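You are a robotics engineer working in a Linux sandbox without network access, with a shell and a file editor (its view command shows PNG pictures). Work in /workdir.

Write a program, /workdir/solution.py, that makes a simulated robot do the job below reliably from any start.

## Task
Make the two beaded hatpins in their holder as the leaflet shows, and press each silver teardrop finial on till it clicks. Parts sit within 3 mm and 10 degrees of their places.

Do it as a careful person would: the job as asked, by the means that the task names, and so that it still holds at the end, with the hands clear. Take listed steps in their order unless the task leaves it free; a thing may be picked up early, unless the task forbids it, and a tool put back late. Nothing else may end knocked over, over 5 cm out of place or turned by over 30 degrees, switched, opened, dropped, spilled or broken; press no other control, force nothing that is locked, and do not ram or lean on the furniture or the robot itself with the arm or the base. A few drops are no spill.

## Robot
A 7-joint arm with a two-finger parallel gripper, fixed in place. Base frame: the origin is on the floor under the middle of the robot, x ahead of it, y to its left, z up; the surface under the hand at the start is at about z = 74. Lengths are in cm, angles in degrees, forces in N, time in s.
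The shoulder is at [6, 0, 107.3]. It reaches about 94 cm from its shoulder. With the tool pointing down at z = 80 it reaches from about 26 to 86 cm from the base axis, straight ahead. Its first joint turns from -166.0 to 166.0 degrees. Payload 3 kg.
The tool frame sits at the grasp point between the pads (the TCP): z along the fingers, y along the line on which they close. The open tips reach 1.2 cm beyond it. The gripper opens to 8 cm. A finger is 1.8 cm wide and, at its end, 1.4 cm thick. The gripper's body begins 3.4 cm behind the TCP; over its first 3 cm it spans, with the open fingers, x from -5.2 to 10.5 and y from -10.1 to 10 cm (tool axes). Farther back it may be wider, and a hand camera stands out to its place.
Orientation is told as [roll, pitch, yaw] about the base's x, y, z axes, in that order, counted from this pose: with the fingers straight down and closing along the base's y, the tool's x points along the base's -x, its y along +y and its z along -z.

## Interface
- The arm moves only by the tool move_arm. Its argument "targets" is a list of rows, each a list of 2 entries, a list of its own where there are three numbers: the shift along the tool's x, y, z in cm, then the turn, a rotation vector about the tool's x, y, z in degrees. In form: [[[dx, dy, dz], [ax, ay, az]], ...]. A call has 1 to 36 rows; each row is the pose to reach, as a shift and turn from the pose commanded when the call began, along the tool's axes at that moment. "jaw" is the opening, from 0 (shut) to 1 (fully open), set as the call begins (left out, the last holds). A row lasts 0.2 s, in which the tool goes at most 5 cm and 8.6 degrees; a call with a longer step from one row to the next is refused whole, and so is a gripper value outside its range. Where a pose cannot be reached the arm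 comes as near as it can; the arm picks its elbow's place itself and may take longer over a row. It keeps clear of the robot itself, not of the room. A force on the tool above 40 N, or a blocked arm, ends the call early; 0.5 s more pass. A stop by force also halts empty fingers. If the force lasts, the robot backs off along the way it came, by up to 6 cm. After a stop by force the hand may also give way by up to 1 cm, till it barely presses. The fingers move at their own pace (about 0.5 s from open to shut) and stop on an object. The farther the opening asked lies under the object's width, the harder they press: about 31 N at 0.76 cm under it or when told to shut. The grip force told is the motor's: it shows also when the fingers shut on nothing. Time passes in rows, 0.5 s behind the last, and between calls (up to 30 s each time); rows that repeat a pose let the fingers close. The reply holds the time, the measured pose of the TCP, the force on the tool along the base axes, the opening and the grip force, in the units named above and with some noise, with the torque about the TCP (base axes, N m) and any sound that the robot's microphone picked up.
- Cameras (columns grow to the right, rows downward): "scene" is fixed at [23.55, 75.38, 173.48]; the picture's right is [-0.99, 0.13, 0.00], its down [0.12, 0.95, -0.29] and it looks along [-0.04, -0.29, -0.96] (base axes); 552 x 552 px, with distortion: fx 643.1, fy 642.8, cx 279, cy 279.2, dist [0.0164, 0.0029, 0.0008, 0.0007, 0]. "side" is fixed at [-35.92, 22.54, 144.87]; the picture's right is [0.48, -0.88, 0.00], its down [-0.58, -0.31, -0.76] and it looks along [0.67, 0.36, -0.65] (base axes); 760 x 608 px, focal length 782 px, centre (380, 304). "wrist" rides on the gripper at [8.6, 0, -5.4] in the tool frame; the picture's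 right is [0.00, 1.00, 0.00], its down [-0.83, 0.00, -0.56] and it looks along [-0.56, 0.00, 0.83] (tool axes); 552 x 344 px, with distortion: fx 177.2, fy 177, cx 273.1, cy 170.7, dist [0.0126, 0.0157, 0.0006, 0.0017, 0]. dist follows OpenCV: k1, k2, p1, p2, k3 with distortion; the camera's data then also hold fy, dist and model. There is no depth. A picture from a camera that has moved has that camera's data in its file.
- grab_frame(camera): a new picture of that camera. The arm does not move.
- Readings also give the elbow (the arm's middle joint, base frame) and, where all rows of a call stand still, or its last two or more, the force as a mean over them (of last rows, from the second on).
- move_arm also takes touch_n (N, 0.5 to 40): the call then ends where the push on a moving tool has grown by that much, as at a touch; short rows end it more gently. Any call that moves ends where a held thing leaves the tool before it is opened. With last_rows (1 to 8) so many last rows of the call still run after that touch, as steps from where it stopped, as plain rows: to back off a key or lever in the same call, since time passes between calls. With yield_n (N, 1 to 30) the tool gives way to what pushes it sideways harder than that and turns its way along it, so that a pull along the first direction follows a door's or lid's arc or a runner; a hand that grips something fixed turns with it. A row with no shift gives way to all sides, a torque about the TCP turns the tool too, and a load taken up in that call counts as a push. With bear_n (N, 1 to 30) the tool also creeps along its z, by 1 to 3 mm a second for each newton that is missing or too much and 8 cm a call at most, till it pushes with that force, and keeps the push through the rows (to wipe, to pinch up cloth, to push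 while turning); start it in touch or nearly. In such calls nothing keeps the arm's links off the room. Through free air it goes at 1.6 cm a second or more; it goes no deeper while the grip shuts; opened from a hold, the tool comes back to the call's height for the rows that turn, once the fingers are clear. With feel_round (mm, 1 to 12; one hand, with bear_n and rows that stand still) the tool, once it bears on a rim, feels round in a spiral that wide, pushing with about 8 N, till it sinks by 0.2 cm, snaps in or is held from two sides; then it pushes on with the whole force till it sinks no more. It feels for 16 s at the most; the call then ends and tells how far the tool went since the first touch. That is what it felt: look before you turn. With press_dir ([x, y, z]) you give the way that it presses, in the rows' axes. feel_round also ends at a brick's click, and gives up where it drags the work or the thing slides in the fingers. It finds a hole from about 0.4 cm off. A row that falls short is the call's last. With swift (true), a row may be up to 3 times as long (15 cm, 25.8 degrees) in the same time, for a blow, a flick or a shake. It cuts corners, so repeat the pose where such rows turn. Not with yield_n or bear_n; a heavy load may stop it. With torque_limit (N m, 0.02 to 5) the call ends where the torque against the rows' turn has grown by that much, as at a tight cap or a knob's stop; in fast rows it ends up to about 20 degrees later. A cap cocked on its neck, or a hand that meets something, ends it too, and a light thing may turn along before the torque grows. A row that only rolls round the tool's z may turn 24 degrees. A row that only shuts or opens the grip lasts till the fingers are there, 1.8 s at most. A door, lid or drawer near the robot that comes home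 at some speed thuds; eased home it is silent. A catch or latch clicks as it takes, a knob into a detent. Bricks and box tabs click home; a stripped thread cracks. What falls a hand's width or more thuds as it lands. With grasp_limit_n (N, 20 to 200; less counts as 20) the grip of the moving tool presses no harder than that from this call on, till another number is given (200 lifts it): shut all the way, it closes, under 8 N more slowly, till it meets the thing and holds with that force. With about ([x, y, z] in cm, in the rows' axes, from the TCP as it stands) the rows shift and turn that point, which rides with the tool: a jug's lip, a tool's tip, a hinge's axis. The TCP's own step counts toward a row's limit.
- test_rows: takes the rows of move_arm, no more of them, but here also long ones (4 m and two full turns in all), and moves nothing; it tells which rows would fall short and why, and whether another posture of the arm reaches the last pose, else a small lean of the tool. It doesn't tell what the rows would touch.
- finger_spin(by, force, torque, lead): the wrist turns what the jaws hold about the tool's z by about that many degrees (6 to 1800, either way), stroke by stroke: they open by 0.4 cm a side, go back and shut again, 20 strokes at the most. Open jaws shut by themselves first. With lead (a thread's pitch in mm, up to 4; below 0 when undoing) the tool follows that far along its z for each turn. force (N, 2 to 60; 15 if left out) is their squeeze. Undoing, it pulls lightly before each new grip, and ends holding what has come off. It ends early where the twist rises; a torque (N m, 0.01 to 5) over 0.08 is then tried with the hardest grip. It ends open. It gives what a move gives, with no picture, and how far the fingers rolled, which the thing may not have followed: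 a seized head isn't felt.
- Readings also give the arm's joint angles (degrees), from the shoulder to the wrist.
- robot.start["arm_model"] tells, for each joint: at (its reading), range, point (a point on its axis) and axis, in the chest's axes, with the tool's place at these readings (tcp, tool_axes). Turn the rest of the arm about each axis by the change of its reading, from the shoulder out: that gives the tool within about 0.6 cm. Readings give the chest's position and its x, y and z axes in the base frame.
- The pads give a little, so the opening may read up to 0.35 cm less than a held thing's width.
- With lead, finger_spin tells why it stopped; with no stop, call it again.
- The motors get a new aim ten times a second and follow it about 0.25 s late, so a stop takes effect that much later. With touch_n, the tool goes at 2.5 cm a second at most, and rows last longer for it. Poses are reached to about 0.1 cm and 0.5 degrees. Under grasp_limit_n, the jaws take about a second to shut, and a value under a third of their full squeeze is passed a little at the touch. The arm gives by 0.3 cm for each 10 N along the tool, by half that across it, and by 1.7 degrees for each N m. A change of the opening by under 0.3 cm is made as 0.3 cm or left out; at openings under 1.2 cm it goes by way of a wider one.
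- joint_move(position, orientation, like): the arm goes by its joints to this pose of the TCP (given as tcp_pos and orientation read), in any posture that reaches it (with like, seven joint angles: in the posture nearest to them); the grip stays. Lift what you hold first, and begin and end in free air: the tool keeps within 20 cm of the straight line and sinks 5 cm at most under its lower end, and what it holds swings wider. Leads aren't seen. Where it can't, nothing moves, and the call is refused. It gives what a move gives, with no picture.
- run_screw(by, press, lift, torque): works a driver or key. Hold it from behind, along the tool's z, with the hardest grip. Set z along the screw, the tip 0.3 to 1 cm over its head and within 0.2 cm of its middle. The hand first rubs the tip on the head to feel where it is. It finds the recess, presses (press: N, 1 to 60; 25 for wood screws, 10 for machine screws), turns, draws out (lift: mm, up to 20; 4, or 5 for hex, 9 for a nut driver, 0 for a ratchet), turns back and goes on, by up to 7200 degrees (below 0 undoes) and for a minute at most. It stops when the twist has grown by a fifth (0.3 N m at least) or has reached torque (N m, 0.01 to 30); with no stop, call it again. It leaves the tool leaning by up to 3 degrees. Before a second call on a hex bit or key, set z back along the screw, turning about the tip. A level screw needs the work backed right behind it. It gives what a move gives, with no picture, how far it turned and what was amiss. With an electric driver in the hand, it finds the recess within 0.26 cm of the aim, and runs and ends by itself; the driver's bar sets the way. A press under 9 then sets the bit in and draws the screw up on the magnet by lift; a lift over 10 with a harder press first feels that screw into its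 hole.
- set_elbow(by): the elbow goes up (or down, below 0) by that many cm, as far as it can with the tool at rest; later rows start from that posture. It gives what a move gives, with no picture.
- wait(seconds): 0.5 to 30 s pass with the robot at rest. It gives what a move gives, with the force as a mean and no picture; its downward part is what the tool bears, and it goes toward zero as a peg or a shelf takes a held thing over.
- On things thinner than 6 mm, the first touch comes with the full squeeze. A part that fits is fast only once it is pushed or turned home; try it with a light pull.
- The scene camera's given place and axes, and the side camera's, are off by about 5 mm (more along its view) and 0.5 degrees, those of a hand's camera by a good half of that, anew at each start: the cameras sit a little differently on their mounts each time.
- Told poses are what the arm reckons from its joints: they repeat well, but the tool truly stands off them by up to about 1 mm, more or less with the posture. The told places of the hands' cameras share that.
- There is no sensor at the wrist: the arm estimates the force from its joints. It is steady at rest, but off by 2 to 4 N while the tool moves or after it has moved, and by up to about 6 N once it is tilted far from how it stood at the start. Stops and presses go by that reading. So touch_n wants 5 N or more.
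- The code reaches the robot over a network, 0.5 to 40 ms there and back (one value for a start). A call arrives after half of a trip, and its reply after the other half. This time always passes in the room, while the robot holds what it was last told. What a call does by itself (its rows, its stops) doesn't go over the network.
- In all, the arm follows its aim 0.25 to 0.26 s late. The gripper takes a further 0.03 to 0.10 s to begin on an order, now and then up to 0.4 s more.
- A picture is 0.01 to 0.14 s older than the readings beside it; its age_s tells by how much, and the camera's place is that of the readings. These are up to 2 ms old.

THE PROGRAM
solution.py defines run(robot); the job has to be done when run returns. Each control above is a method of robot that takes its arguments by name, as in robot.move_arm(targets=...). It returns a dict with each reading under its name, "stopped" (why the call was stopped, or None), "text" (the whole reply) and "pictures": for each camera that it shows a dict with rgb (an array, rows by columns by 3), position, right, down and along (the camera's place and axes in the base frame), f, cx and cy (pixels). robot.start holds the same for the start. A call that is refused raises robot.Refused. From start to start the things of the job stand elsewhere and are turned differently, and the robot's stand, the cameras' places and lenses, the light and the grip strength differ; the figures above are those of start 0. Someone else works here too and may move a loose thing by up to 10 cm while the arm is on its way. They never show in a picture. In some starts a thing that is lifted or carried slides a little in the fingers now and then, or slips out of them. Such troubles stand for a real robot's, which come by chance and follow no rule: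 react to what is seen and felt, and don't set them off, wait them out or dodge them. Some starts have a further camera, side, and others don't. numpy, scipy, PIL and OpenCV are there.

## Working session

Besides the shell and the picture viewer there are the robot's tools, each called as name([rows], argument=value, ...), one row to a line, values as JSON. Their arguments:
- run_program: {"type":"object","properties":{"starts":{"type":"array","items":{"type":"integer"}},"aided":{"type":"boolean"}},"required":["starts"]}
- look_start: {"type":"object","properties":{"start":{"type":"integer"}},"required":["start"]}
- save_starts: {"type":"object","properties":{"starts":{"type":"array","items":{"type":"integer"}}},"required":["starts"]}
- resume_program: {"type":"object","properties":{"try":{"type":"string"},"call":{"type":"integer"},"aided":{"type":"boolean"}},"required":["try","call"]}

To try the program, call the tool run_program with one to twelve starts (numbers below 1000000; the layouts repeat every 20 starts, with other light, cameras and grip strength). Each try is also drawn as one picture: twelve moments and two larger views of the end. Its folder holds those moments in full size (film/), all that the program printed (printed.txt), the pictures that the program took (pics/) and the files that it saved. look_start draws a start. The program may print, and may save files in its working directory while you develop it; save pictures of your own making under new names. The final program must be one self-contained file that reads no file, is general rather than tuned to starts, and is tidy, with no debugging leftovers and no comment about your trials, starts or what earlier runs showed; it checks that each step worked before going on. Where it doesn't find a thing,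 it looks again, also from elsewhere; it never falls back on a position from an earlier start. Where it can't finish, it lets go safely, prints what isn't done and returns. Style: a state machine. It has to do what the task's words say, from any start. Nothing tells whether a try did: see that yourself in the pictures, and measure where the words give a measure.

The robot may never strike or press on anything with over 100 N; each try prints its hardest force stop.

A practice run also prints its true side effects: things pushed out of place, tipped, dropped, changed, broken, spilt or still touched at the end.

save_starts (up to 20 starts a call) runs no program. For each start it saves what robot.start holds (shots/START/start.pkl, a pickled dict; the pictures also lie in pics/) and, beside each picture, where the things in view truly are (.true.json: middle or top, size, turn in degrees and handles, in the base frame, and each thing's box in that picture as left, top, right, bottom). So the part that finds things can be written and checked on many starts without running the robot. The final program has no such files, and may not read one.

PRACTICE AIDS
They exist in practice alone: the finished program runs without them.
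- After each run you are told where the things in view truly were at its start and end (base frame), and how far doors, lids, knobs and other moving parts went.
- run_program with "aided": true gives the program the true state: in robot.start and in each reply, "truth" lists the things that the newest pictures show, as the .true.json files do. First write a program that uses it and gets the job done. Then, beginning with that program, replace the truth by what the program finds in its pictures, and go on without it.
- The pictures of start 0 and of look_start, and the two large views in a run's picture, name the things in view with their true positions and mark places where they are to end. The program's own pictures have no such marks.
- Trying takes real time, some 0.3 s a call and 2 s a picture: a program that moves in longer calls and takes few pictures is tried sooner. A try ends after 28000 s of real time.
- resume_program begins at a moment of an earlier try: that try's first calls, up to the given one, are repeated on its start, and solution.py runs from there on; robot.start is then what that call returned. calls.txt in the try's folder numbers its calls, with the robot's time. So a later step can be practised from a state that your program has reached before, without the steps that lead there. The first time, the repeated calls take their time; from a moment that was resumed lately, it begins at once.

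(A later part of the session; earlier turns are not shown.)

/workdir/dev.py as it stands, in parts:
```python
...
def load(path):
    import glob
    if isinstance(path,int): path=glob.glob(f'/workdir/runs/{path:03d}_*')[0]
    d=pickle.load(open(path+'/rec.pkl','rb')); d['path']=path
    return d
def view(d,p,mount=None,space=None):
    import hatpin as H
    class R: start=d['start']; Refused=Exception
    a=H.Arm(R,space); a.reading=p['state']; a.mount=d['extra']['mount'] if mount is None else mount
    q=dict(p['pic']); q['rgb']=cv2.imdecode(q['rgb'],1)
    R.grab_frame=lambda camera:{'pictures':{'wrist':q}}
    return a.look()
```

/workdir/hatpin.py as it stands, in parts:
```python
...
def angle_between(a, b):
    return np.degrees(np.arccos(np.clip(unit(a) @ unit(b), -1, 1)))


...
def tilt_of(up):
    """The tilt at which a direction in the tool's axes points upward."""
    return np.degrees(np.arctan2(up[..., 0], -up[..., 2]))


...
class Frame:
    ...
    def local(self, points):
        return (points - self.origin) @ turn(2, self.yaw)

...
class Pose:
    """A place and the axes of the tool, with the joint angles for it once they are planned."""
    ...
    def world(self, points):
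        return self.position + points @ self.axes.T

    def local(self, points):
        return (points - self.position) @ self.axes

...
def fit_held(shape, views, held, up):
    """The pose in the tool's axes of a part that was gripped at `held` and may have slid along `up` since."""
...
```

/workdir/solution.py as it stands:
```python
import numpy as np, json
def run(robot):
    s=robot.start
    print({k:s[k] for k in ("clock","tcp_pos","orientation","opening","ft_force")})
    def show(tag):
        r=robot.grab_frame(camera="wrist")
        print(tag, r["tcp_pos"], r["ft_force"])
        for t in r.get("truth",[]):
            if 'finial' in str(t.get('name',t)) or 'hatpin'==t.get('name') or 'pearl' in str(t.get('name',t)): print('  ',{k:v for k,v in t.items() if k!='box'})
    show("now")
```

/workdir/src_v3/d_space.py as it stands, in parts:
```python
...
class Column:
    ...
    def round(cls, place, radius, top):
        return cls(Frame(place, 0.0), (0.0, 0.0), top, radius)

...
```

```bash
cd /workdir; cat > solution_peek.py <<'E'
import numpy as np, json
def run(robot):
    s=robot.start
    print({k:s.get(k) for k in ("clock","tcp_pos","orientation","opening","ft_force")})
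    r=robot.grab_frame(camera="wrist")
    for t in r.get("truth",[]):
        if 'finial' in str(t.get('name',t)) or 'hatpin'==t.get('name') or 'pearl' in str(t.get('name',t)): print('  ',{k:v for k,v in t.items() if k!='box'})
E
cp solution_peek.py solution.py; sed -n 1,148p src/f_fit.py
```

```text
# ---------------------------------------------------------------------------------------------- outlines

COARSE, FINE = 1.2, 0.5                 # blur in pixels
CHANCE_EDGE = 0.15                      # what an outline scores where nothing is


def circles(axes, count):
    """Points of a unit circle round each axis, and its tangents there."""
    first, second = (side[:, None] for side in cross_axes(axes))
    angles = np.linspace(0, 2 * np.pi, count, endpoint=False)[:, None]
    return np.cos(angles) * first + np.sin(angles) * second, np.cos(angles) * second - np.sin(angles) * first


class Socket:
    """The brass ring of a socket."""
    swing = 0.0

    @staticmethod
    def outline(axes, sight):
        ring, tangents = circles(axes, 32)
        return ring * SOCKET_RADIUS, tangents, np.full(ring.shape[:2], 1 / 32)


class Turned:
    """A convex part that is round about its axis.

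    `profile` holds pairs of a height over its middle and a radius, `rests` the angles from upright at which it
    usually lies.
    """
    swing = 130.0                       # degrees of turn that move its outline about as much as a cm of shift
    handles = makeshifts = (0.0,)       # heights at which it is gripped to be put in, and to be moved only
    normals, spokes = (circles(UP[None], count)[0][0, :, :2] for count in (72, 32))

    def __init__(self, profile, mouth=0.0, two_sided=True, rests=(0, 90, 180)):
        profile = np.array(profile, float)
        self.heights, self.radii = (np.vstack([profile * [-1, 1], profile]) if two_sided else profile).T
        self.bottom, self.top, self.radius = self.heights.min(), self.heights.max(), self.radii.max()
        self.mouth, self.two_sided, self.rests = mouth, two_sided, rests

    def trial_axes(self, thorough):
        """The axes with which a search for a resting part begins."""
        if self.two_sided:
            return directions((0, 25, 48, 70, 90), 22) if thorough else directions((0, 90), 45)
        return directions((0, 70, 90, 110), 15) if thorough else directions((90,), 22.5)

    def surface(self, axes, count=24):
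        rings = self.radii[:, None, None] * circles(axes, count)[0][:, None]
        return (rings + self.heights[:, None, None] * axes[:, None, None]).reshape(len(axes), -1, 3)

    def lift(self, axes):
        """How high its middle lies over the surface that it rests on."""
        rise = np.clip(axes[..., 2:], -1, 1)
        return (self.radii * np.sqrt(1 - rise ** 2) - self.heights * rise).max(-1)

    def silhouette(self, axes, sight):
        depth, ray = np.linalg.norm(sight), unit(sight)
        plane = np.array(cross_axes(ray))
        surface = self.surface(axes)
        flat = surface @ plane.T * (depth / (depth + surface @ ray))[..., None]
        cosines = np.maximum(self.spokes @ self.normals.T, 1e-3)
        reach = (flat @ self.normals.T).max(1)[:, None] / cosines
        tangents = np.cross(ray, self.normals[reach.argmin(-1)] @ plane)
        return reach.min(-1)[..., None] * (self.spokes @ plane), tangents, np.full(reach.shape[:2], 1 / 32)

    def outline(self, axes, sight):
        """Points of the outline and of the bore's mouth as seen along `sight`, with tangents and weights."""
        facing = -axes @ unit(sight)
        end = np.where((facing > 0) & self.two_sided, self.top, self.bottom)
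        shown = np.clip((facing * np.sign(end) - 0.3) / 0.35, 0, 1)
        ring, tangents = circles(axes, 16)
        weights = np.outer(shown, np.full(16, (0.5 if self.two_sided else 0.15) / 16))
        mouth = (self.mouth * ring + (end[:, None] * axes)[:, None], tangents, weights)
        return tuple(np.concatenate(pair, 1) for pair in zip(self.silhouette(axes, sight), mouth))


class Pin(Turned):
    """A thin shaft with a collar at its middle.

    Its outline is that of the shaft from `bare` upward and of one `rider` at a `height`: the collar or a part.
    """
    swing = 12.0
    handles, makeshifts = (4.5, 3.0), (4.5, 3.0, 1.6, -1.6, -3.4, 5.4)

    def __init__(self, rider, height=0.0, bare=PIN_FOOT):
        shaft = np.arange(PIN_FOOT, PIN_TIP + 0.01, (PIN_TIP - PIN_FOOT) / 12)
        super().__init__([(-COLLAR_TOP, 0.5), (COLLAR_TOP, 0.5)] + [(along, PIN_RADIUS) for along in shaft],
                         two_sided=False, rests=(84, 93))
        self.rider, self.height = rider, height
        shaft = np.arange(bare + 0.3, PIN_TIP - 0.3, 0.2)
        self.shaft = shaft[(shaft < height + rider.bottom - 0.4) | (shaft > height + rider.top + 0.4)]

    def trial_axes(self, thorough):
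        return directions((78, 84, 89, 93, 99) if thorough else self.rests, 3)

    def silhouette(self, axes, sight):
        points, tangents, weights = self.rider.silhouette(axes, sight + self.height * axes.mean(0))
        return points + self.height * axes[:, None], tangents, weights

    def outline(self, axes, sight):
        middle = self.shaft[:, None] * axes[:, None]
        aside = PIN_RADIUS * unit(np.cross(axes, sight))[:, None]
        count = 2 * len(self.shaft)
        points, tangents, weights = self.silhouette(axes, sight)
        return (np.concatenate([middle + aside, middle - aside, points], 1),
                np.concatenate([np.repeat(axes[:, None], count, 1), tangents], 1),
                np.concatenate([np.full((len(axes), count), 1 / 64), weights / 2], 1))


COLLAR = Turned([(COLLAR_TOP, 0.5)])
FLUTED = Turned([(0.1, 0.7), (0.3, 0.68), (0.45, 0.62)], mouth=0.28)
FACETED = Turned([(0.3, 1.07), (0.7, 0.9), (1.0, 0.54)], mouth=0.27)
PEARL = Turned([(0.12, 0.8), (0.35, 0.76), (0.55, 0.63), (0.7, 0.38)], mouth=0.27)
BARREL = Turned([(0.15, 0.69), (0.5, 0.64), (0.8, 0.54)], mouth=0.27)
TEARDROP = Turned([(-0.59, 0.48), (-0.3, 0.58), (0.3, 0.58), (0.7, 0.45), (1.22, 0.15), (1.3, 0.05)],
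                  mouth=0.3, two_sided=False, rests=(90, 111))
PIN = Pin(COLLAR)


@dataclass
class Fit:
    centre: np.ndarray
    axis: np.ndarray
    score: float = 0.0
    lead: float = np.inf                # over the best fit with quite another axis


def match(shape, view, centres, axes, shifts, blur):
    """How well the outline of a shape agrees with the edges in a view, for each axis and each shift."""
    centre = centres.mean(0)
    points, tangents, weights = shape.outline(axes, centre - view.eye)
    points = points + centres[:, None]
    pixels = view.project(points)
    courses = unit(view.project(points + 0.02 * tangents) - pixels)
    weights = weights * view.sees(points)
    slopes = np.array([view.project(points + 0.1 * way) - pixels for way in np.eye(3)], np.float32) / 0.1
    edges = view.edges(pixels.astype(np.float32) + np.tensordot(shifts.astype(np.float32), slopes, 1), courses, blur)
    return np.einsum("sak,ak->as", edges - CHANCE_EDGE, weights.astype(np.float32))


def matches(shape, views, centres, axes, shifts, blur, penalty=None):
    """The best fit for each of the axes, best first.  `penalty` rates how unlikely centres and axes are."""
    centres = np.broadcast_to(centres, axes.shape)
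    scores = np.mean([match(shape, view, centres, axes, shifts, blur) for view in views], 0)
    if penalty:
        scores -= penalty(centres[:, None] + shifts, axes[:, None])
    fits = [Fit(centre + shifts[row.argmax()], axis, float(row.max()))
```

resume_program(try="045_start406", call=516, aided=true)

```text
start 406: the program ran to its end; ended at 808 s after 1 calls; force stops 0; side effects: hatpin finial is still touched; picture: runs/047_start406/film.png
truly, at the start (base frame, cm): hatpin middle [42.9, 63.5, 80.8], turned 89.0 degrees; fluted bead middle [19.9, 67.3, 74.4], turned -14.0 degrees; faceted bead middle [12.7, 42.6, 75.0], turned -160.0 degrees; glass pearl middle [46.4, 41.9, 74.7], turned -124.0 degrees; barrel bead middle [-0.5, 53.4, 74.8], turned 64.0 degrees; hatpin middle [48.5, 63.4, 80.8], turned 89.0 degrees; barrel bead middle [28.2, 48.9, 74.8], turned 67.0 degrees; fluted bead middle [35.3, 66.6, 74.4], turned -168.0 degrees; faceted bead middle [6.2, 45.3, 75.0], turned 74.0 degrees; glass pearl middle [29.8, 42.1, 74.7], turned 143.0 degrees; teardrop finial middle [33.9, 44.3, 74.6], turned 35.0 degrees; teardrop finial middle [61.1, 48.4, 74.6], turned -52.0 degrees; hatpin holder middle [29.5, 58.5, 76.8], turned 0.0 degrees; pin board middle [45.8, 60.0, 75.8], turned -1.0 degrees; bead board middle [9.5, 57.0, 74.6], turned 0.0 degrees; hatpin leaflet middle [32.3, 80.5, 87.3], turned 0.0 degrees
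truly, at the end (base frame, cm): hatpin middle [25.9, 58.5, 81.4], turned 131.0 degrees; fluted bead middle [33.1, 58.5, 82.5], turned -23.0 degrees; faceted bead middle [25.8, 58.5, 82.4], turned -146.0 degrees; glass pearl middle [33.1, 58.5, 85.7], turned -83.0 degrees; barrel bead middle [25.9, 58.5, 85.6], turned 156.0 degrees; hatpin middle [33.1, 58.5, 81.4], turned 156.0 degrees; barrel bead middle [33.1, 58.5, 81.3], turned 64.0 degrees; fluted bead middle [25.9, 58.5, 80.9], turned -163.0 degrees; faceted bead middle [33.1, 58.5, 84.0], turned 72.0 degrees; glass pearl middle [25.9, 58.5, 84.1], turned 174.0 degrees; teardrop finial middle [33.4, 58.2, 88.6], turned -30.0 degrees; teardrop finial middle [25.9, 58.5, 87.4], turned -80.0 degrees; hatpin holder middle [29.5, 58.5, 76.8], turned 0.0 degrees; pin board middle [45.7, 60.0, 75.8], turned -1.0 degrees; hatpin leaflet middle [32.3, 80.5, 87.3], turned 0.0 degrees; bead board middle [9.5, 57.0, 74.6], turned 0.0 degrees
{'clock': 808.2, 'tcp_pos': [34.0, 57.56, 89.06], 'orientation': [0.3, -79.9, 130.0], 'opening': 1.06, 'ft_force': [2.7, -1.0, 1.4]}
   {'name': 'hatpin', 'centre': [25.9, 58.5, 81.4], 'size': [1.0, 1.0, 11.3], 'yaw': 131.0, 'tilt': 0, 'foot_top_z': [75.8, 87.1]}
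   {'name': 'glass pearl', 'centre': [33.1, 58.5, 85.7], 'size': [1.6, 1.6, 1.4], 'yaw': -83.0, 'tilt': 0, 'foot_top_z': [85.0, 86.4]}
   {'name': 'hatpin', 'centre': [33.1, 58.5, 81.4], 'size': [1.0, 1.0, 11.3], 'yaw': 156.0, 'tilt': 0, 'foot_top_z': [75.8, 87.1]}
   {'name': 'glass pearl', 'centre': [25.9, 58.5, 84.1], 'size': [1.6, 1.6, 1.4], 'yaw': 174.0, 'tilt': 0, 'foot_top_z': [83.4, 84.8]}
   {'name': 'teardrop finial', 'centre': [33.4, 58.2, 88.6], 'size': [1.2, 1.2, 2.0], 'yaw': -30.0, 'tilt': 0, 'foot_top_z': [87.6, 89.6]}
   {'name': 'teardrop finial', 'centre': [25.9, 58.5, 87.4], 'size': [1.2, 1.2, 2.0], 'yaw': -80.0, 'tilt': 0, 'foot_top_z': [86.5, 88.4]}
```

resume_program(try="045_start406", call=503, aided=true)

```text
start 406: the program ran to its end; ended at 789 s after 1 calls; force stops 0; side effects: none; picture: runs/048_start406/film.png
truly, at the start (base frame, cm): hatpin middle [42.9, 63.5, 80.8], turned 89.0 degrees; fluted bead middle [19.9, 67.3, 74.4], turned -14.0 degrees; faceted bead middle [12.7, 42.6, 75.0], turned -160.0 degrees; glass pearl middle [46.4, 41.9, 74.7], turned -124.0 degrees; barrel bead middle [-0.5, 53.4, 74.8], turned 64.0 degrees; hatpin middle [48.5, 63.4, 80.8], turned 89.0 degrees; barrel bead middle [28.2, 48.9, 74.8], turned 67.0 degrees; fluted bead middle [35.3, 66.6, 74.4], turned -168.0 degrees; faceted bead middle [6.2, 45.3, 75.0], turned 74.0 degrees; glass pearl middle [29.8, 42.1, 74.7], turned 143.0 degrees; teardrop finial middle [33.9, 44.3, 74.6], turned 35.0 degrees; teardrop finial middle [61.1, 48.4, 74.6], turned -52.0 degrees; hatpin holder middle [29.5, 58.5, 76.8], turned 0.0 degrees; pin board middle [45.8, 60.0, 75.8], turned -1.0 degrees; bead board middle [9.5, 57.0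, 74.6], turned 0.0 degrees; hatpin leaflet middle [32.3, 80.5, 87.3], turned 0.0 degrees
truly, at the end (base frame, cm): hatpin middle [25.9, 58.5, 81.4], turned 131.0 degrees; fluted bead middle [33.1, 58.5, 82.5], turned -23.0 degrees; faceted bead middle [25.8, 58.5, 82.4], turned -146.0 degrees; glass pearl middle [33.1, 58.5, 85.7], turned -83.0 degrees; barrel bead middle [25.9, 58.5, 85.6], turned 156.0 degrees; hatpin middle [33.1, 58.5, 81.4], turned 156.0 degrees; barrel bead middle [33.1, 58.5, 81.3], turned 64.0 degrees; fluted bead middle [25.9, 58.5, 80.9], turned -163.0 degrees; faceted bead middle [33.1, 58.5, 84.0], turned 72.0 degrees; glass pearl middle [25.9, 58.5, 84.1], turned 174.0 degrees; teardrop finial middle [33.9, 44.3, 74.6], turned 35.0 degrees; teardrop finial middle [25.9, 58.5, 87.4], turned -80.0 degrees; hatpin holder middle [29.5, 58.5, 76.8], turned 0.0 degrees; pin board middle [45.7, 60.0, 75.8], turned -1.0 degrees; bead board middle [9.5, 57.0, 74.6], turned 0.0 degrees; spare green bead middle [4.5, 56.5, 75.8], turned 90.0 degrees
{'clock': 789.3, 'tcp_pos': [33.9, 44.34, 75.49], 'orientation': [-0.3, 10.2, 35.1], 'opening': 2.27, 'ft_force': [1.1, -1.2, -1.0]}
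   {'name': 'hatpin', 'centre': [25.9, 58.5, 81.4], 'size': [1.0, 1.0, 11.3], 'yaw': 131.0, 'tilt': 0, 'foot_top_z': [75.8, 87.1]}
   {'name': 'glass pearl', 'centre': [33.1, 58.5, 85.7], 'size': [1.6, 1.6, 1.4], 'yaw': -83.0, 'tilt': 0, 'foot_top_z': [85.0, 86.4]}
   {'name': 'hatpin', 'centre': [33.1, 58.5, 81.4], 'size': [1.0, 1.0, 11.3], 'yaw': 156.0, 'tilt': 0, 'foot_top_z': [75.8, 87.1]}
   {'name': 'glass pearl', 'centre': [25.9, 58.5, 84.1], 'size': [1.6, 1.6, 1.4], 'yaw': 174.0, 'tilt': 0, 'foot_top_z': [83.4, 84.8]}
   {'name': 'teardrop finial', 'centre': [33.9, 44.3, 74.6], 'size': [1.2, 1.2, 2.0], 'yaw': 35.0, 'tilt': 90, 'foot_top_z': [74.0, 75.2]}
   {'name': 'teardrop finial', 'centre': [25.9, 58.5, 87.4], 'size': [1.2, 1.2, 2.0], 'yaw': -80.0, 'tilt': 0, 'foot_top_z': [86.5, 88.4]}
```

```bash
cd /workdir; md5sum solution.py solution_peek.py hatpin.py hatpin_v9.py; cp solution_peek.py solution.py
```

```text
bf9c105133239ecb57475edcda06e44b  solution.py
bf9c105133239ecb57475edcda06e44b  solution_peek.py
612ebbfe311cb7a6fc6a13438c13cb24  hatpin.py
612ebbfe311cb7a6fc6a13438c13cb24  hatpin_v9.py
```

resume_program(try="045_start406", call=506, aided=true)

```text
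start 406: the program ran to its end; ended at 796 s after 1 calls; force stops 0; side effects: hatpin finial is still touched; picture: runs/049_start406/film.png
truly, at the start (base frame, cm): hatpin middle [42.9, 63.5, 80.8], turned 89.0 degrees; fluted bead middle [19.9, 67.3, 74.4], turned -14.0 degrees; faceted bead middle [12.7, 42.6, 75.0], turned -160.0 degrees; glass pearl middle [46.4, 41.9, 74.7], turned -124.0 degrees; barrel bead middle [-0.5, 53.4, 74.8], turned 64.0 degrees; hatpin middle [48.5, 63.4, 80.8], turned 89.0 degrees; barrel bead middle [28.2, 48.9, 74.8], turned 67.0 degrees; fluted bead middle [35.3, 66.6, 74.4], turned -168.0 degrees; faceted bead middle [6.2, 45.3, 75.0], turned 74.0 degrees; glass pearl middle [29.8, 42.1, 74.7], turned 143.0 degrees; teardrop finial middle [33.9, 44.3, 74.6], turned 35.0 degrees; teardrop finial middle [61.1, 48.4, 74.6], turned -52.0 degrees; hatpin holder middle [29.5, 58.5, 76.8], turned 0.0 degrees; pin board middle [45.8, 60.0, 75.8], turned -1.0 degrees; bead board middle [9.5, 57.0, 74.6], turned 0.0 degrees; hatpin leaflet middle [32.3, 80.5, 87.3], turned 0.0 degrees
truly, at the end (base frame, cm): hatpin middle [25.9, 58.5, 81.4], turned 131.0 degrees; fluted bead middle [33.1, 58.5, 82.5], turned -23.0 degrees; faceted bead middle [25.8, 58.5, 82.4], turned -146.0 degrees; glass pearl middle [33.1, 58.5, 85.7], turned -83.0 degrees; barrel bead middle [25.9, 58.5, 85.6], turned 156.0 degrees; hatpin middle [33.1, 58.5, 81.4], turned 156.0 degrees; barrel bead middle [33.1, 58.5, 81.3], turned 64.0 degrees; fluted bead middle [25.9, 58.5, 80.9], turned -163.0 degrees; faceted bead middle [33.1, 58.5, 84.0], turned 72.0 degrees; glass pearl middle [25.9, 58.5, 84.1], turned 174.0 degrees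; teardrop finial middle [31.3, 51.6, 89.2], turned -36.0 degrees; teardrop finial middle [25.9, 58.5, 87.4], turned -80.0 degrees; hatpin holder middle [29.5, 58.5, 76.8], turned 0.0 degrees; pin board middle [45.7, 60.0, 75.8], turned -1.0 degrees; bead board middle [9.5, 57.0, 74.6], turned 0.0 degrees; hatpin leaflet middle [32.3, 80.5, 87.3], turned 0.0 degrees
{'clock': 796.2, 'tcp_pos': [31.81, 51.24, 89.81], 'orientation': [41.5, -10.9, 79.3], 'opening': 1.12, 'ft_force': [2.4, -1.7, -0.8]}
   {'name': 'hatpin', 'centre': [25.9, 58.5, 81.4], 'size': [1.0, 1.0, 11.3], 'yaw': 131.0, 'tilt': 0, 'foot_top_z': [75.8, 87.1]}
   {'name': 'glass pearl', 'centre': [33.1, 58.5, 85.7], 'size': [1.6, 1.6, 1.4], 'yaw': -83.0, 'tilt': 0, 'foot_top_z': [85.0, 86.4]}
   {'name': 'hatpin', 'centre': [33.1, 58.5, 81.4], 'size': [1.0, 1.0, 11.3], 'yaw': 156.0, 'tilt': 0, 'foot_top_z': [75.8, 87.1]}
   {'name': 'glass pearl', 'centre': [25.9, 58.5, 84.1], 'size': [1.6, 1.6, 1.4], 'yaw': 174.0, 'tilt': 0, 'foot_top_z': [83.4, 84.8]}
   {'name': 'teardrop finial', 'centre': [31.3, 51.6, 89.2], 'size': [1.2, 1.2, 2.0], 'yaw': -36.0, 'tilt': 72, 'foot_top_z': [88.0, 90.3]}
   {'name': 'teardrop finial', 'centre': [25.9, 58.5, 87.4], 'size': [1.2, 1.2, 2.0], 'yaw': -80.0, 'tilt': 0, 'foot_top_z': [86.5, 88.4]}
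```

resume_program(try="045_start406", call=507, aided=true)

```text
start 406: the program ran to its end; ended at 799 s after 1 calls; force stops 0; side effects: hatpin finial is still touched; picture: runs/050_start406/film.png
truly, at the start (base frame, cm): hatpin middle [42.9, 63.5, 80.8], turned 89.0 degrees; fluted bead middle [19.9, 67.3, 74.4], turned -14.0 degrees; faceted bead middle [12.7, 42.6, 75.0], turned -160.0 degrees; glass pearl middle [46.4, 41.9, 74.7], turned -124.0 degrees; barrel bead middle [-0.5, 53.4, 74.8], turned 64.0 degrees; hatpin middle [48.5, 63.4, 80.8], turned 89.0 degrees; barrel bead middle [28.2, 48.9, 74.8], turned 67.0 degrees; fluted bead middle [35.3, 66.6, 74.4], turned -168.0 degrees; faceted bead middle [6.2, 45.3, 75.0], turned 74.0 degrees; glass pearl middle [29.8, 42.1, 74.7], turned 143.0 degrees; teardrop finial middle [33.9, 44.3, 74.6], turned 35.0 degrees; teardrop finial middle [61.1, 48.4, 74.6], turned -52.0 degrees; hatpin holder middle [29.5, 58.5, 76.8], turned 0.0 degrees; pin board middle [45.8, 60.0, 75.8], turned -1.0 degrees; bead board middle [9.5, 57.0, 74.6], turned 0.0 degrees; hatpin leaflet middle [32.3, 80.5, 87.3], turned 0.0 degrees
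truly, at the end (base frame, cm): hatpin middle [25.9, 58.5, 81.4], turned 131.0 degrees; fluted bead middle [33.1, 58.5, 82.5], turned -23.0 degrees; faceted bead middle [25.8, 58.5, 82.4], turned -146.0 degrees; glass pearl middle [33.1, 58.5, 85.7], turned -83.0 degrees; barrel bead middle [25.9, 58.5, 85.6], turned 156.0 degrees; hatpin middle [33.1, 58.5, 81.4], turned 156.0 degrees; barrel bead middle [33.1, 58.5, 81.3], turned 64.0 degrees; fluted bead middle [25.9, 58.5, 80.9], turned -163.0 degrees; faceted bead middle [33.1, 58.5, 84.0], turned 72.0 degrees; glass pearl middle [25.9, 58.5, 84.1], turned 174.0 degrees; teardrop finial middle [36.0, 61.2, 93.2], turned -50.0 degrees; teardrop finial middle [25.9, 58.5, 87.4], turned -80.0 degrees; hatpin holder middle [29.5, 58.5, 76.8], turned 0.0 degrees; pin board middle [45.7, 60.0, 75.8], turned -1.0 degrees; hatpin leaflet middle [32.3, 80.5, 87.3], turned 0.0 degrees; bead board middle [9.5, 57.0, 74.6], turned 0.0 degrees
{'clock': 798.8, 'tcp_pos': [36.6, 60.5, 93.25], 'orientation': [0.0, -80.1, 129.7], 'opening': 1.12, 'ft_force': [2.1, 0.9, -0.8]}
   {'name': 'hatpin', 'centre': [25.9, 58.5, 81.4], 'size': [1.0, 1.0, 11.3], 'yaw': 131.0, 'tilt': 0, 'foot_top_z': [75.8, 87.1]}
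   {'name': 'glass pearl', 'centre': [33.1, 58.5, 85.7], 'size': [1.6, 1.6, 1.4], 'yaw': -83.0, 'tilt': 0, 'foot_top_z': [85.0, 86.4]}
   {'name': 'hatpin', 'centre': [33.1, 58.5, 81.4], 'size': [1.0, 1.0, 11.3], 'yaw': 156.0, 'tilt': 0, 'foot_top_z': [75.8, 87.1]}
   {'name': 'glass pearl', 'centre': [25.9, 58.5, 84.1], 'size': [1.6, 1.6, 1.4], 'yaw': 174.0, 'tilt': 0, 'foot_top_z': [83.4, 84.8]}
   {'name': 'teardrop finial', 'centre': [36.0, 61.2, 93.2], 'size': [1.2, 1.2, 2.0], 'yaw': -50.0, 'tilt': 0, 'foot_top_z': [92.2, 94.1]}
   {'name': 'teardrop finial', 'centre': [25.9, 58.5, 87.4], 'size': [1.2, 1.2, 2.0], 'yaw': -80.0, 'tilt': 0, 'foot_top_z': [86.5, 88.4]}
```

```bash
cd /workdir; cp hatpin_v9.py solution.py; md5sum solution.py
```

```text
612ebbfe311cb7a6fc6a13438c13cb24  solution.py
```

```bash
cd /workdir; cat dev.py | head -60; cat solution_dev.py; ls -d runs/*/ | wc -l; ls runs/*/*.pkl 2>/dev/null | sed 's/runs.//;s/_start.*//' | uniq -c | tr '\n' ' '; cat src/b_view.py
```

```text
"""Development wrapper: records every reply."""
import sys,pickle,inspect,traceback,time,numpy as np,cv2
class Rec:
    def __init__(s,robot):
        s._r=robot; s.start=robot.start; s.Refused=robot.Refused; s.log=[]; s.pics=[]; s.last=robot.start; s.truth=robot.start.get('truth'); s.tag=None; s.n=0
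    def __getattr__(s,name):
        f=getattr(s._r,name)
        def g(**kw):
            st=[x.function for x in inspect.stack(0)[1:12] if x.filename.endswith(('hatpin.py','solution.py'))]
            try: r=f(**kw)
            except s.Refused as x:
                s.refused=s.__dict__.get('refused',[]); s.refused.append((s.n,name,kw,str(x),s.last['joint angles']))
                if len(s.refused)<6: print('(refused',s.n,name,{k:np.round(v,1).tolist() for k,v in kw.items() if k!='targets'},x,'at',s.last['joint angles'],')')
                raise
            s.n+=1
            if name=='grab_frame':
                (cam,p),=r['pictures'].items(); q=dict(p); q['rgb']=cv2.imencode('.png',p['rgb'])[1]
                s.truth=r.get('truth'); s.pics.append(dict(n=s.n,cam=cam,pic=q,stack=st,tag=s.tag,truth=s.truth,state={k:s.last[k] for k in ('tcp_pos','orientation','joint angles','opening','clock')}))
            elif 'tcp_pos' in r:
                s.last=r; s.log.append(dict(n=s.n,name=name,stack=st,kw={k:(v if k!='targets' else (len(v),np.round(v[-1],2).tolist())) for k,v in kw.items()},r={k:v for k,v in r.items() if k not in('pictures','text','truth')}))
            return r
        return g
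    def save(s):
        pickle.dump(dict(start=s.start,log=s.log,pics=s.pics,extra=s.__dict__.get('extra'),refused=s.__dict__.get('refused')),open('rec.pkl','wb'))
def load(path):
    import glob
    if isinstance(path,int): path=glob.glob(f'/workdir/runs/{path:03d}_*')[0]
    d=pickle.load(open(path+'/rec.pkl','rb')); d['path']=path
    return d
def view(d,p,mount=None,space=None):
    import hatpin as H
    class R: start=d['start']; Refused=Exception
    a=H.Arm(R,space); a.reading=p['state']; a.mount=d['extra']['mount'] if mount is None else mount
    q=dict(p['pic']); q['rgb']=cv2.imdecode(q['rgb'],1)
    R.grab_frame=lambda camera:{'pictures':{'wrist':q}}
    return a.look()
import sys
sys.path.insert(0,'/workdir')
import devrun
def run(robot): devrun.run(robot)
163
      1 003       1 004       1 005       1 006       1 007       1 008       2 009      10 010       2 011       8 012      12 014       8 016      10 017       8 020       3 022       1 026      12 034       4 043      12 044 
# ---------------------------------------------------------------------------------------------- pictures

EDGE_CONTRAST = 0.1


class View:
    """One picture with its camera.  `mount` corrects the told place (3 values) and axes (a rotation vector)."""

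    def __init__(self, picture, mount=np.zeros(6)):
        self.picture = picture
        told = np.array([picture["right"], picture["down"], picture["along"]], float).T
        self.told_axes = Rotation.from_matrix(told).as_matrix()
        self.eye, self.axes = None, None
        self.correct(mount)
        self.focal = np.array([picture["f"], picture.get("fy", picture["f"])])
        self.middle = np.array([picture["cx"], picture["cy"]])
        self.dist = np.asarray(picture.get("dist", np.zeros(5)), float)
        self.hidden = np.zeros(picture["rgb"].shape[:2], np.float32)
        self.tool = self.space = None
        self.tensors = {}

    def correct(self, mount):
        self.eye = np.asarray(self.picture["position"], float) + self.told_axes @ mount[:3]
        self.axes = self.told_axes @ Rotation.from_rotvec(mount[3:]).as_matrix()

    def from_tool(self):
        """The same picture, placed in the tool's axes."""
        view = copy.copy(self)
        view.eye, view.axes, view.space = self.tool.local(self.eye), self.tool.axes.T @ self.axes, None
        return view

    def project(self, points):
        """Pixels of points; those behind the camera or far off its axis land outside the picture."""
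        local = (points - self.eye) @ self.axes
        depth = np.maximum(local[..., 2], 1e-3)
        x, y = np.clip(local[..., 0] / depth, -3, 3), np.clip(local[..., 1] / depth, -3, 3)
        k1, k2, p1, p2, k3 = self.dist
        r2 = x * x + y * y
        gain = 1 + r2 * (k1 + r2 * (k2 + r2 * k3))
        bent = np.stack([x * gain + 2 * p1 * x * y + p2 * (r2 + 2 * x * x),
                         y * gain + 2 * p2 * x * y + p1 * (r2 + 2 * y * y)], -1)
        return bent * self.focal + self.middle

    @staticmethod
    def read(image, pixels, outside=0.0):
        """Interpolated values of an image at an array of pixels."""
        flat = pixels.reshape(-1, 2).astype(np.float32)
        count = len(flat)
        rows = np.resize(flat, (count // 1024 + 1, 1024, 2))
        values = cv2.remap(image, rows, None, cv2.INTER_LINEAR, borderValue=(outside,) * 4)
        return values.reshape((-1,) + image.shape[2:])[:count].reshape(pixels.shape[:-1] + image.shape[2:])

    @cached_property
    def log(self):
        return np.log(self.picture["rgb"].astype(np.float32) + 12)

    def colour(self, points):
        return self.read(self.log, self.project(points))

    def hide(self, points):
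        """Mask what lies behind a convex body, given by points in the tool's axes."""
        pixels = self.project(self.tool.world(points))
        cv2.fillConvexPoly(self.hidden, cv2.convexHull(np.round(pixels).astype(np.int32)), 1.0)

    def sees(self, points):
        """Which points are in the picture and hidden neither by the hand nor by a fixture."""
        seen = self.read(self.hidden, self.project(points), outside=1.0) < 0.01
        return seen & ~self.space.blocks(self.eye, points) if self.space else seen

    def edges(self, pixels, courses, blur):
        """How clear an edge runs through each pixel on the given course, from 0 to 1."""
        if blur not in self.tensors:
            tone = np.log(self.picture["rgb"].astype(np.float32) + 25)
            fine = cv2.GaussianBlur(cv2.resize(tone, None, fx=2, fy=2, interpolation=cv2.INTER_CUBIC), (0, 0), 2 * blur)
            gx, gy = (cv2.Scharr(fine, -1, *order, scale=(0.5 + blur) / 16) for order in ((1, 0), (0, 1)))
            self.tensors[blur] = np.stack([(gx * gx).mean(-1), (gx * gy).mean(-1), (gy * gy).mean(-1)], -1)
        xx, xy, yy = np.moveaxis(self.read(self.tensors[blur], 2 * pixels + 0.5), -1, 0)
        dx, dy = np.moveaxis(courses.astype(np.float32), -1, 0)
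        along = np.maximum(xx * dx * dx + 2 * xy * dx * dy + yy * dy * dy, 0)
        across = np.maximum(np.sqrt(np.maximum(xx + yy - along, 0)) - np.sqrt(along), 0)
        return across / (across + EDGE_CONTRAST)
```

```bash
cd /workdir; cat > t39.py <<'E'
import glob,dev,numpy as np,pickle,hatpin as H
from scipy.spatial.transform import Rotation as R
def pose(s): return H.Pose(np.array(s['tcp_pos']),R.from_euler('xyz',s['orientation'],degrees=True).as_matrix()@H.FINGERS_DOWN)
tot=0; turned=0
for path in sorted(glob.glob('runs/*/rec.pkl')):
    if int(path[5:8])<12: continue
    d=dev.load(path[:-8]); L=d['log']
    shuts=[l for l in L if l['kw'].get('jaw')==0.0 and 'pick_up' in l['stack']]
    for k,l in enumerate(shuts):
        end=next((m['n'] for m in L if m['n']>l['n'] and m['kw'].get('jaw') is not None),1e9)
        prev=[p for p in d['pics'] if p['n']<l['n'] and p['truth']]
        ps=[p for p in d['pics'] if l['n']<p['n']<end and p['truth']]
        if not ps or not prev: continue
        P=pose(l['r'])
        near=lambda p,P,name=None: min((t for t in p['truth'] if 'centre' in t and (name is None or t['name']==name)),key=lambda t:np.linalg.norm(np.array(t['centre'])-P.world(np.array([0,0,.8]))),default=None)
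        t0=near(prev[-1],P)
        if t0 is None: continue
        c0=P.local(np.array(t0['centre'])); tot+=1
        out=[]
        for p in ps:
            Q=pose(p['state']); t=near(p,Q,t0['name'])
            if t is None: continue
            c=Q.local(np.array(t['centre']))-c0
            out.append((p['n'],np.round(c[[0,2]],2).tolist(),p['state']['opening']))
        t1,t2=H.tilt_of(P.axes[2]),H.tilt_of(pose(ps[0]['state']).axes[2]); turned+=abs(t1-t2)>30
        if out and max(np.hypot(*o[1]) for o in out)>0.22 and np.hypot(*out[0][1])<2.5:
            print(path[5:-8],t0['name'],'tilts %.0f %.0f'%(t1,t2),l['r']['opening'],[(m['name'][:5],m['r']['opening']) for m in L if l['n']<m['n']<ps[0]['n']],out[:1],out[-1:])
print(tot,turned)
E
python3 t39.py
```

```text
012_start12 teardrop finial tilts 10 -77 1.11 [('move_', 1.11), ('joint', 1.11), ('joint', 1.11), ('move_', 1.11)] [(664, [0.11, 0.03], 1.11)] [(687, [0.17, 0.03], 1.11)]
014_start0 teardrop finial tilts 10 -80 1.05 [('move_', 1.05), ('joint', 1.05), ('joint', 1.05), ('move_', 1.05)] [(542, [0.24, 0.01], 1.05)] [(544, [0.21, -0.02], 1.05)]
014_start11 teardrop finial tilts 15 -75 1.12 [('move_', 1.12), ('joint', 1.12), ('joint', 1.12), ('joint', 1.12), ('joint', 1.12), ('move_', 1.12)] [(502, [-0.23, 0.05], 1.12)] [(504, [-0.28, 0.02], 1.12)]
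014_start4 teardrop finial tilts 0 90 1.1 [('move_', 1.1), ('joint', 1.1), ('joint', 1.1), ('move_', 1.1)] [(492, [-0.17, -0.14], 1.1)] [(494, [-0.13, -0.15], 1.1)]
016_start32 hatpin tilts -0 93 0.12 [('move_', 0.12), ('joint', 0.12), ('joint', 0.12), ('move_', 0.12)] [(184, [-0.17, -0.07], 0.12)] [(209, [-0.1, -0.2], 0.12)]
020_start32 teardrop finial tilts 10 -80 1.12 [('move_', 1.12), ('joint', 1.12), ('joint', 1.12), ('joint', 1.12), ('joint', 1.12), ('move_', 1.12)] [(534, [0.25, 0.05], 1.12)] [(536, [0.21, 0.1], 1.12)]
034_start130 glass pearl tilts 10 -80 1.39 [('move_', 1.39), ('joint', 1.39), ('joint', 1.39), ('move_', 1.39)] [(541, [0.17, -0.15], 1.39)] [(543, [0.16, -0.09], 1.39)]
034_start133 teardrop finial tilts 15 -75 1.08 [('move_', 1.08), ('joint', 1.08), ('joint', 1.08), ('joint', 1.08), ('joint', 1.08), ('move_', 1.08)] [(470, [-0.21, 0.12], 1.08)] [(472, [-0.18, 0.12], 1.08)]
043_start104 fluted bead tilts -0 0 1.33 [('move_', 1.33), ('joint', 1.3), ('move_', 1.3)] [(303, [0.03, 0.18], 1.3)] [(328, [-0.0, 0.15], 1.3)]
043_start104 teardrop finial tilts 5 -82 1.12 [('move_', 1.12), ('joint', 1.12), ('joint', 1.12), ('joint', 1.08), ('joint', 1.08), ('move_', 1.08)] [(565, [0.15, 0.17], 1.08)] [(611, [0.08, 0.12], 1.08)]
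044_start321 teardrop finial tilts 10 -80 1.08 [('move_', 1.08), ('joint', 1.08), ('joint', 1.08), ('move_', 1.08)] [(579, [-0.14, 0.09], 1.08)] [(587, [-0.21, 0.17], 1.08)]
846 154
```

```bash
cd /workdir; cat devrun.py; grep -ln "fit_held" t*.py
```

```text
"""Runs hatpin.Job with a recorder and notes what each state knew."""
import sys,traceback,time,copy,importlib.util,os,shutil
import numpy as np, dev
import hatpin as H
STATES='find_holder calibrate survey clear choose_part pick_up aim put_in verify press straighten put_down make_room recover final_check finish give_up'.split()
def run(robot,prepare=None):
    r=dev.Rec(robot); j=H.Job(r); ev=[]; t0=time.process_time(); shutil.copy('/workdir/hatpin.py','hatpin_used.py')
    def wrap(name):
        f=getattr(j,name)
        def g():
            e=dict(state=name,n0=r.n,kind=j.kind.name if j.steps else None,stack=j.stack.name if j.steps else None,t=time.process_time()-t0); ev.append(e); r.tag=len(ev)-1
            try: return f()
            except H.Trouble as x: e['trouble']=str(x); raise
            finally:
                d=lambda o:None if o is None else {k:(d(v) if hasattr(v,'__dataclass_fields__') else copy.copy(v)) for k,v in vars(o).items() if k!='ratings'}
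                e.update(n1=r.n,part=d(j.part),grasp=d(j.grasp),held=d(j.held),entry=d(j.entry),direct=j.direct,measured=d(getattr(j,'measured',None)),pins=[d(s.pin) for s in j.stacks],socks=[s.socket.copy() for s in j.stacks],
                    parts=[(p.kind.name,round(p.rating,2),p.fit.centre.copy()) for p in j.scout.parts],cloth=j.scout.cloth)
        setattr(j,name,g)
    for n in STATES:
        if hasattr(j,n): wrap(n)
    if prepare: prepare(j,r)
    try: j.run()
    except Exception: traceback.print_exc(file=sys.stdout)
    r.extra=dict(mount=j.arm.mount,sockets=j.scout.sockets,ev=ev); r.save()
    print('cpu',round(time.process_time()-t0),'pics',len(r.pics))
def dropper(j,r):
    """Practice only: lets the held part fall now and then, to exercise the recovery."""
    rng=np.random.default_rng(int(abs(np.sum(r.start['tcp_pos'])*1000+r.start['pictures']['wrist']['f']*1e4)))
    left={'pin':1,'other':3}; call=j.arm.call; S=[[[0,0,0],[0,0,0]]]
    def faulty(control,**kw):
        out=call(control,**kw)
        if j.arm.holding and j.arm.pose.position[2]>78 and 'touch_n' not in kw:
            k='pin' if j.part.kind is H.HATPIN else 'other'
            if left[k] and rng.random()<(0.3 if k=='pin' else 0.05):
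                left[k]-=1; print('(dropped',j.part.kind.name,'at',j.scout.holder.local(j.arm.pose.position).round(),')')
                r.move_arm(targets=S*3,jaw=(j.arm.opening+.8)/8); return call(r.move_arm,targets=S*3,jaw=0.)
        return out
    j.arm.call=faulty
def jammer(j,r):
    """Practice only: the first offer of each part stops short, often tilted, to exercise caught_on_pin."""
    rng=np.random.default_rng(int(abs(np.sum(r.start['tcp_pos'])*1000+r.start['pictures']['wrist']['f']*1e4)))
    feel=j.arm.feel; done=set(); log=[]
    def faulty(goal,slack,step=0.12):
        a=j.arm
        if sys._getframe(1).f_code.co_name!='put_in' or j.kind is H.HATPIN or len(j.steps) in done: return feel(goal,slack,step)
        done.add(len(j.steps)); depth=H.entry_depth(j.stack,j.kind,j.held)
        feel(j.entry.raised(-min(depth,1.25)),.3)
        ang=rng.choice([0,14,18,22,-14,-18,-22]); p=a.pose; c=j.held.centre; axes=p.axes@H.turn(1,ang)
        tilted=H.Pose(p.world(c)-axes@c,axes)
        if ang: a.move(tilted)
        fr=sys._getframe(1); j._tilted=(ang,p,a.pose)
        return False
    j.arm.feel=faulty
    caught=j.caught_on_pin
    def tilted_caught(before):
        # keep the jam: take the 'before' picture's place with the tilted hand, as a real tilted part would
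        a=j.arm; ang,p,t=getattr(j,'_tilted',(0,None,None)); j._tilted=(0,None,None)
        if not ang: out=caught(before)
        else:
            stopped=a.pose; rise=before.tool.position[2]-p.position[2]
            a.settle(stopped.raised(rise),.04); after=a.look()
            for v in before,after: v.hide(a.load)
            out=j.stack.has_risen(before,after,rise)
            if out: feel(stopped,.3)
        z=[t['centre'][2] for t in r.truth or [] if t['name']=='hatpin' and np.hypot(*(np.array(t['centre'])-j.stack.socket)[:2])<2]
        print('(jam',j.kind.name,'tilt',round(H.tilt_of(j.entry.axes[2])),'by',ang,'caught',out,'pin z',z,'gain',getattr(j.stack,'gain',None),')')
        return out
    j.caught_on_pin=tilted_caught
    src=H.Stack.has_risen
    def risen(s,before,after,most):
        g=[]; heights,asides=H.lattice(np.arange(-0.3,s.filled(),0.1),H.span(0.4,0.1)).T[...,None]; seated=s.at(heights)+asides*before.axes[:,0]
        for rise in np.arange(0.6,most+.1,.1):
            P=seated+rise*H.UP; P=P[after.sees(P)&before.sees(P)&before.sees(P-rise*H.UP)]
            if len(P)>15: g.append([round(float(x),2) for x in [np.abs(after.colour(P)-before.colour(P-sh*H.UP)).mean() for sh in (0,rise)]+[rise,len(P)]])
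        s.gain=max(g,key=lambda x:x[0]-x[1],default=None)
        return src(s,before,after,most)
    H.Stack.has_risen=risen
```

```bash
cd /workdir; cat > t40.py <<'E'
import glob,dev,numpy as np,hatpin as H,collections
K={k.name:k for k in H.SMALL_KINDS+[H.HATPIN]}
res=collections.defaultdict(list)
for path in sorted(glob.glob('runs/0[34]*/rec.pkl')):
    d=dev.load(path[:-8])
    for i,e in enumerate(d['extra']['ev']):
        if e['state']!='aim' or 'trouble' in e or e['entry'] is None: continue
        ups=e['grasp']['pose']['axes'][2],e['entry']['axes'][2]
        if H.angle_between(*ups)<30: continue
        views=[dev.view(d,p) for p in d['pics'] if p['tag']==i][-2:]
        held=H.Fit(e['held']['centre'],e['held']['axis']); shape=K[e['kind']].shape
        row=[]
        for true in 0,1:
            prior=H.Fit(held.centre+0.45*ups[true],held.axis)
            fits=[H.fit_held(shape,views,prior,up) for up in ups]
            slid=[-(f.centre-prior.centre)@up for f,up in zip(fits,ups)]
            sc=[f.score if s>-.1 else -9 for f,s in zip(fits,slid)]
            row.append((sc[true]-sc[1-true],np.linalg.norm(fits[true].centre-held.centre),np.linalg.norm(fits[1-true].centre-held.centre)))
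        res[e['kind'].split()[-1] if 'barrel' not in e['kind'] else 'barrel',H.tilt_of(ups[1])>0].append(row)
for k,v in res.items():
    v=np.array(v); print(k,len(v))
    for t in 0,1: print('  true H%d: right pick %.2f; margin'%(t+1,(v[:,t,0]>0).mean()),np.percentile(v[:,t,0],[0,10,50,90]).round(3),'err right',np.percentile(v[:,t,1],[50,90,100]).round(2),'err wrong',np.percentile(v[:,t,2],[10,50]).round(2))
E
time python3 t40.py
```

```text
('finial', np.False_) 59
  true H1: right pick 0.90; margin [-0.008  0.     0.017  0.029] err right [0.08 0.13 0.31] err wrong [0.53 0.58]
  true H2: right pick 0.78; margin [-0.027 -0.012  0.016  0.029] err right [0.07 0.14 0.2 ] err wrong [0.56 0.63]
('finial', np.True_) 10
  true H1: right pick 1.00; margin [9.064 9.079 9.114 9.144] err right [0.07 0.13 0.19] err wrong [0.56 0.66]
  true H2: right pick 1.00; margin [9.06  9.084 9.109 9.14 ] err right [0.09 0.17 0.26] err wrong [0.43 0.47]
('pearl', np.False_) 9
  true H1: right pick 0.33; margin [-0.044 -0.043 -0.004  0.039] err right [0.1  0.14 0.15] err wrong [0.46 0.53]
  true H2: right pick 0.56; margin [-0.055 -0.043  0.02   0.075] err right [0.1  0.12 0.12] err wrong [0.65 0.69]
('bead', np.False_) 4
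  true H1: right pick 1.00; margin [0.01  0.02  0.048 0.063] err right [0.01 0.07 0.09] err wrong [0.4  0.43]
  true H2: right pick 0.25; margin [-0.023 -0.023 -0.018 -0.002] err right [0.01 0.08 0.11] err wrong [0.44 0.45]
real	0m12.037s
user	0m11.373s
sys	0m0.832s
```

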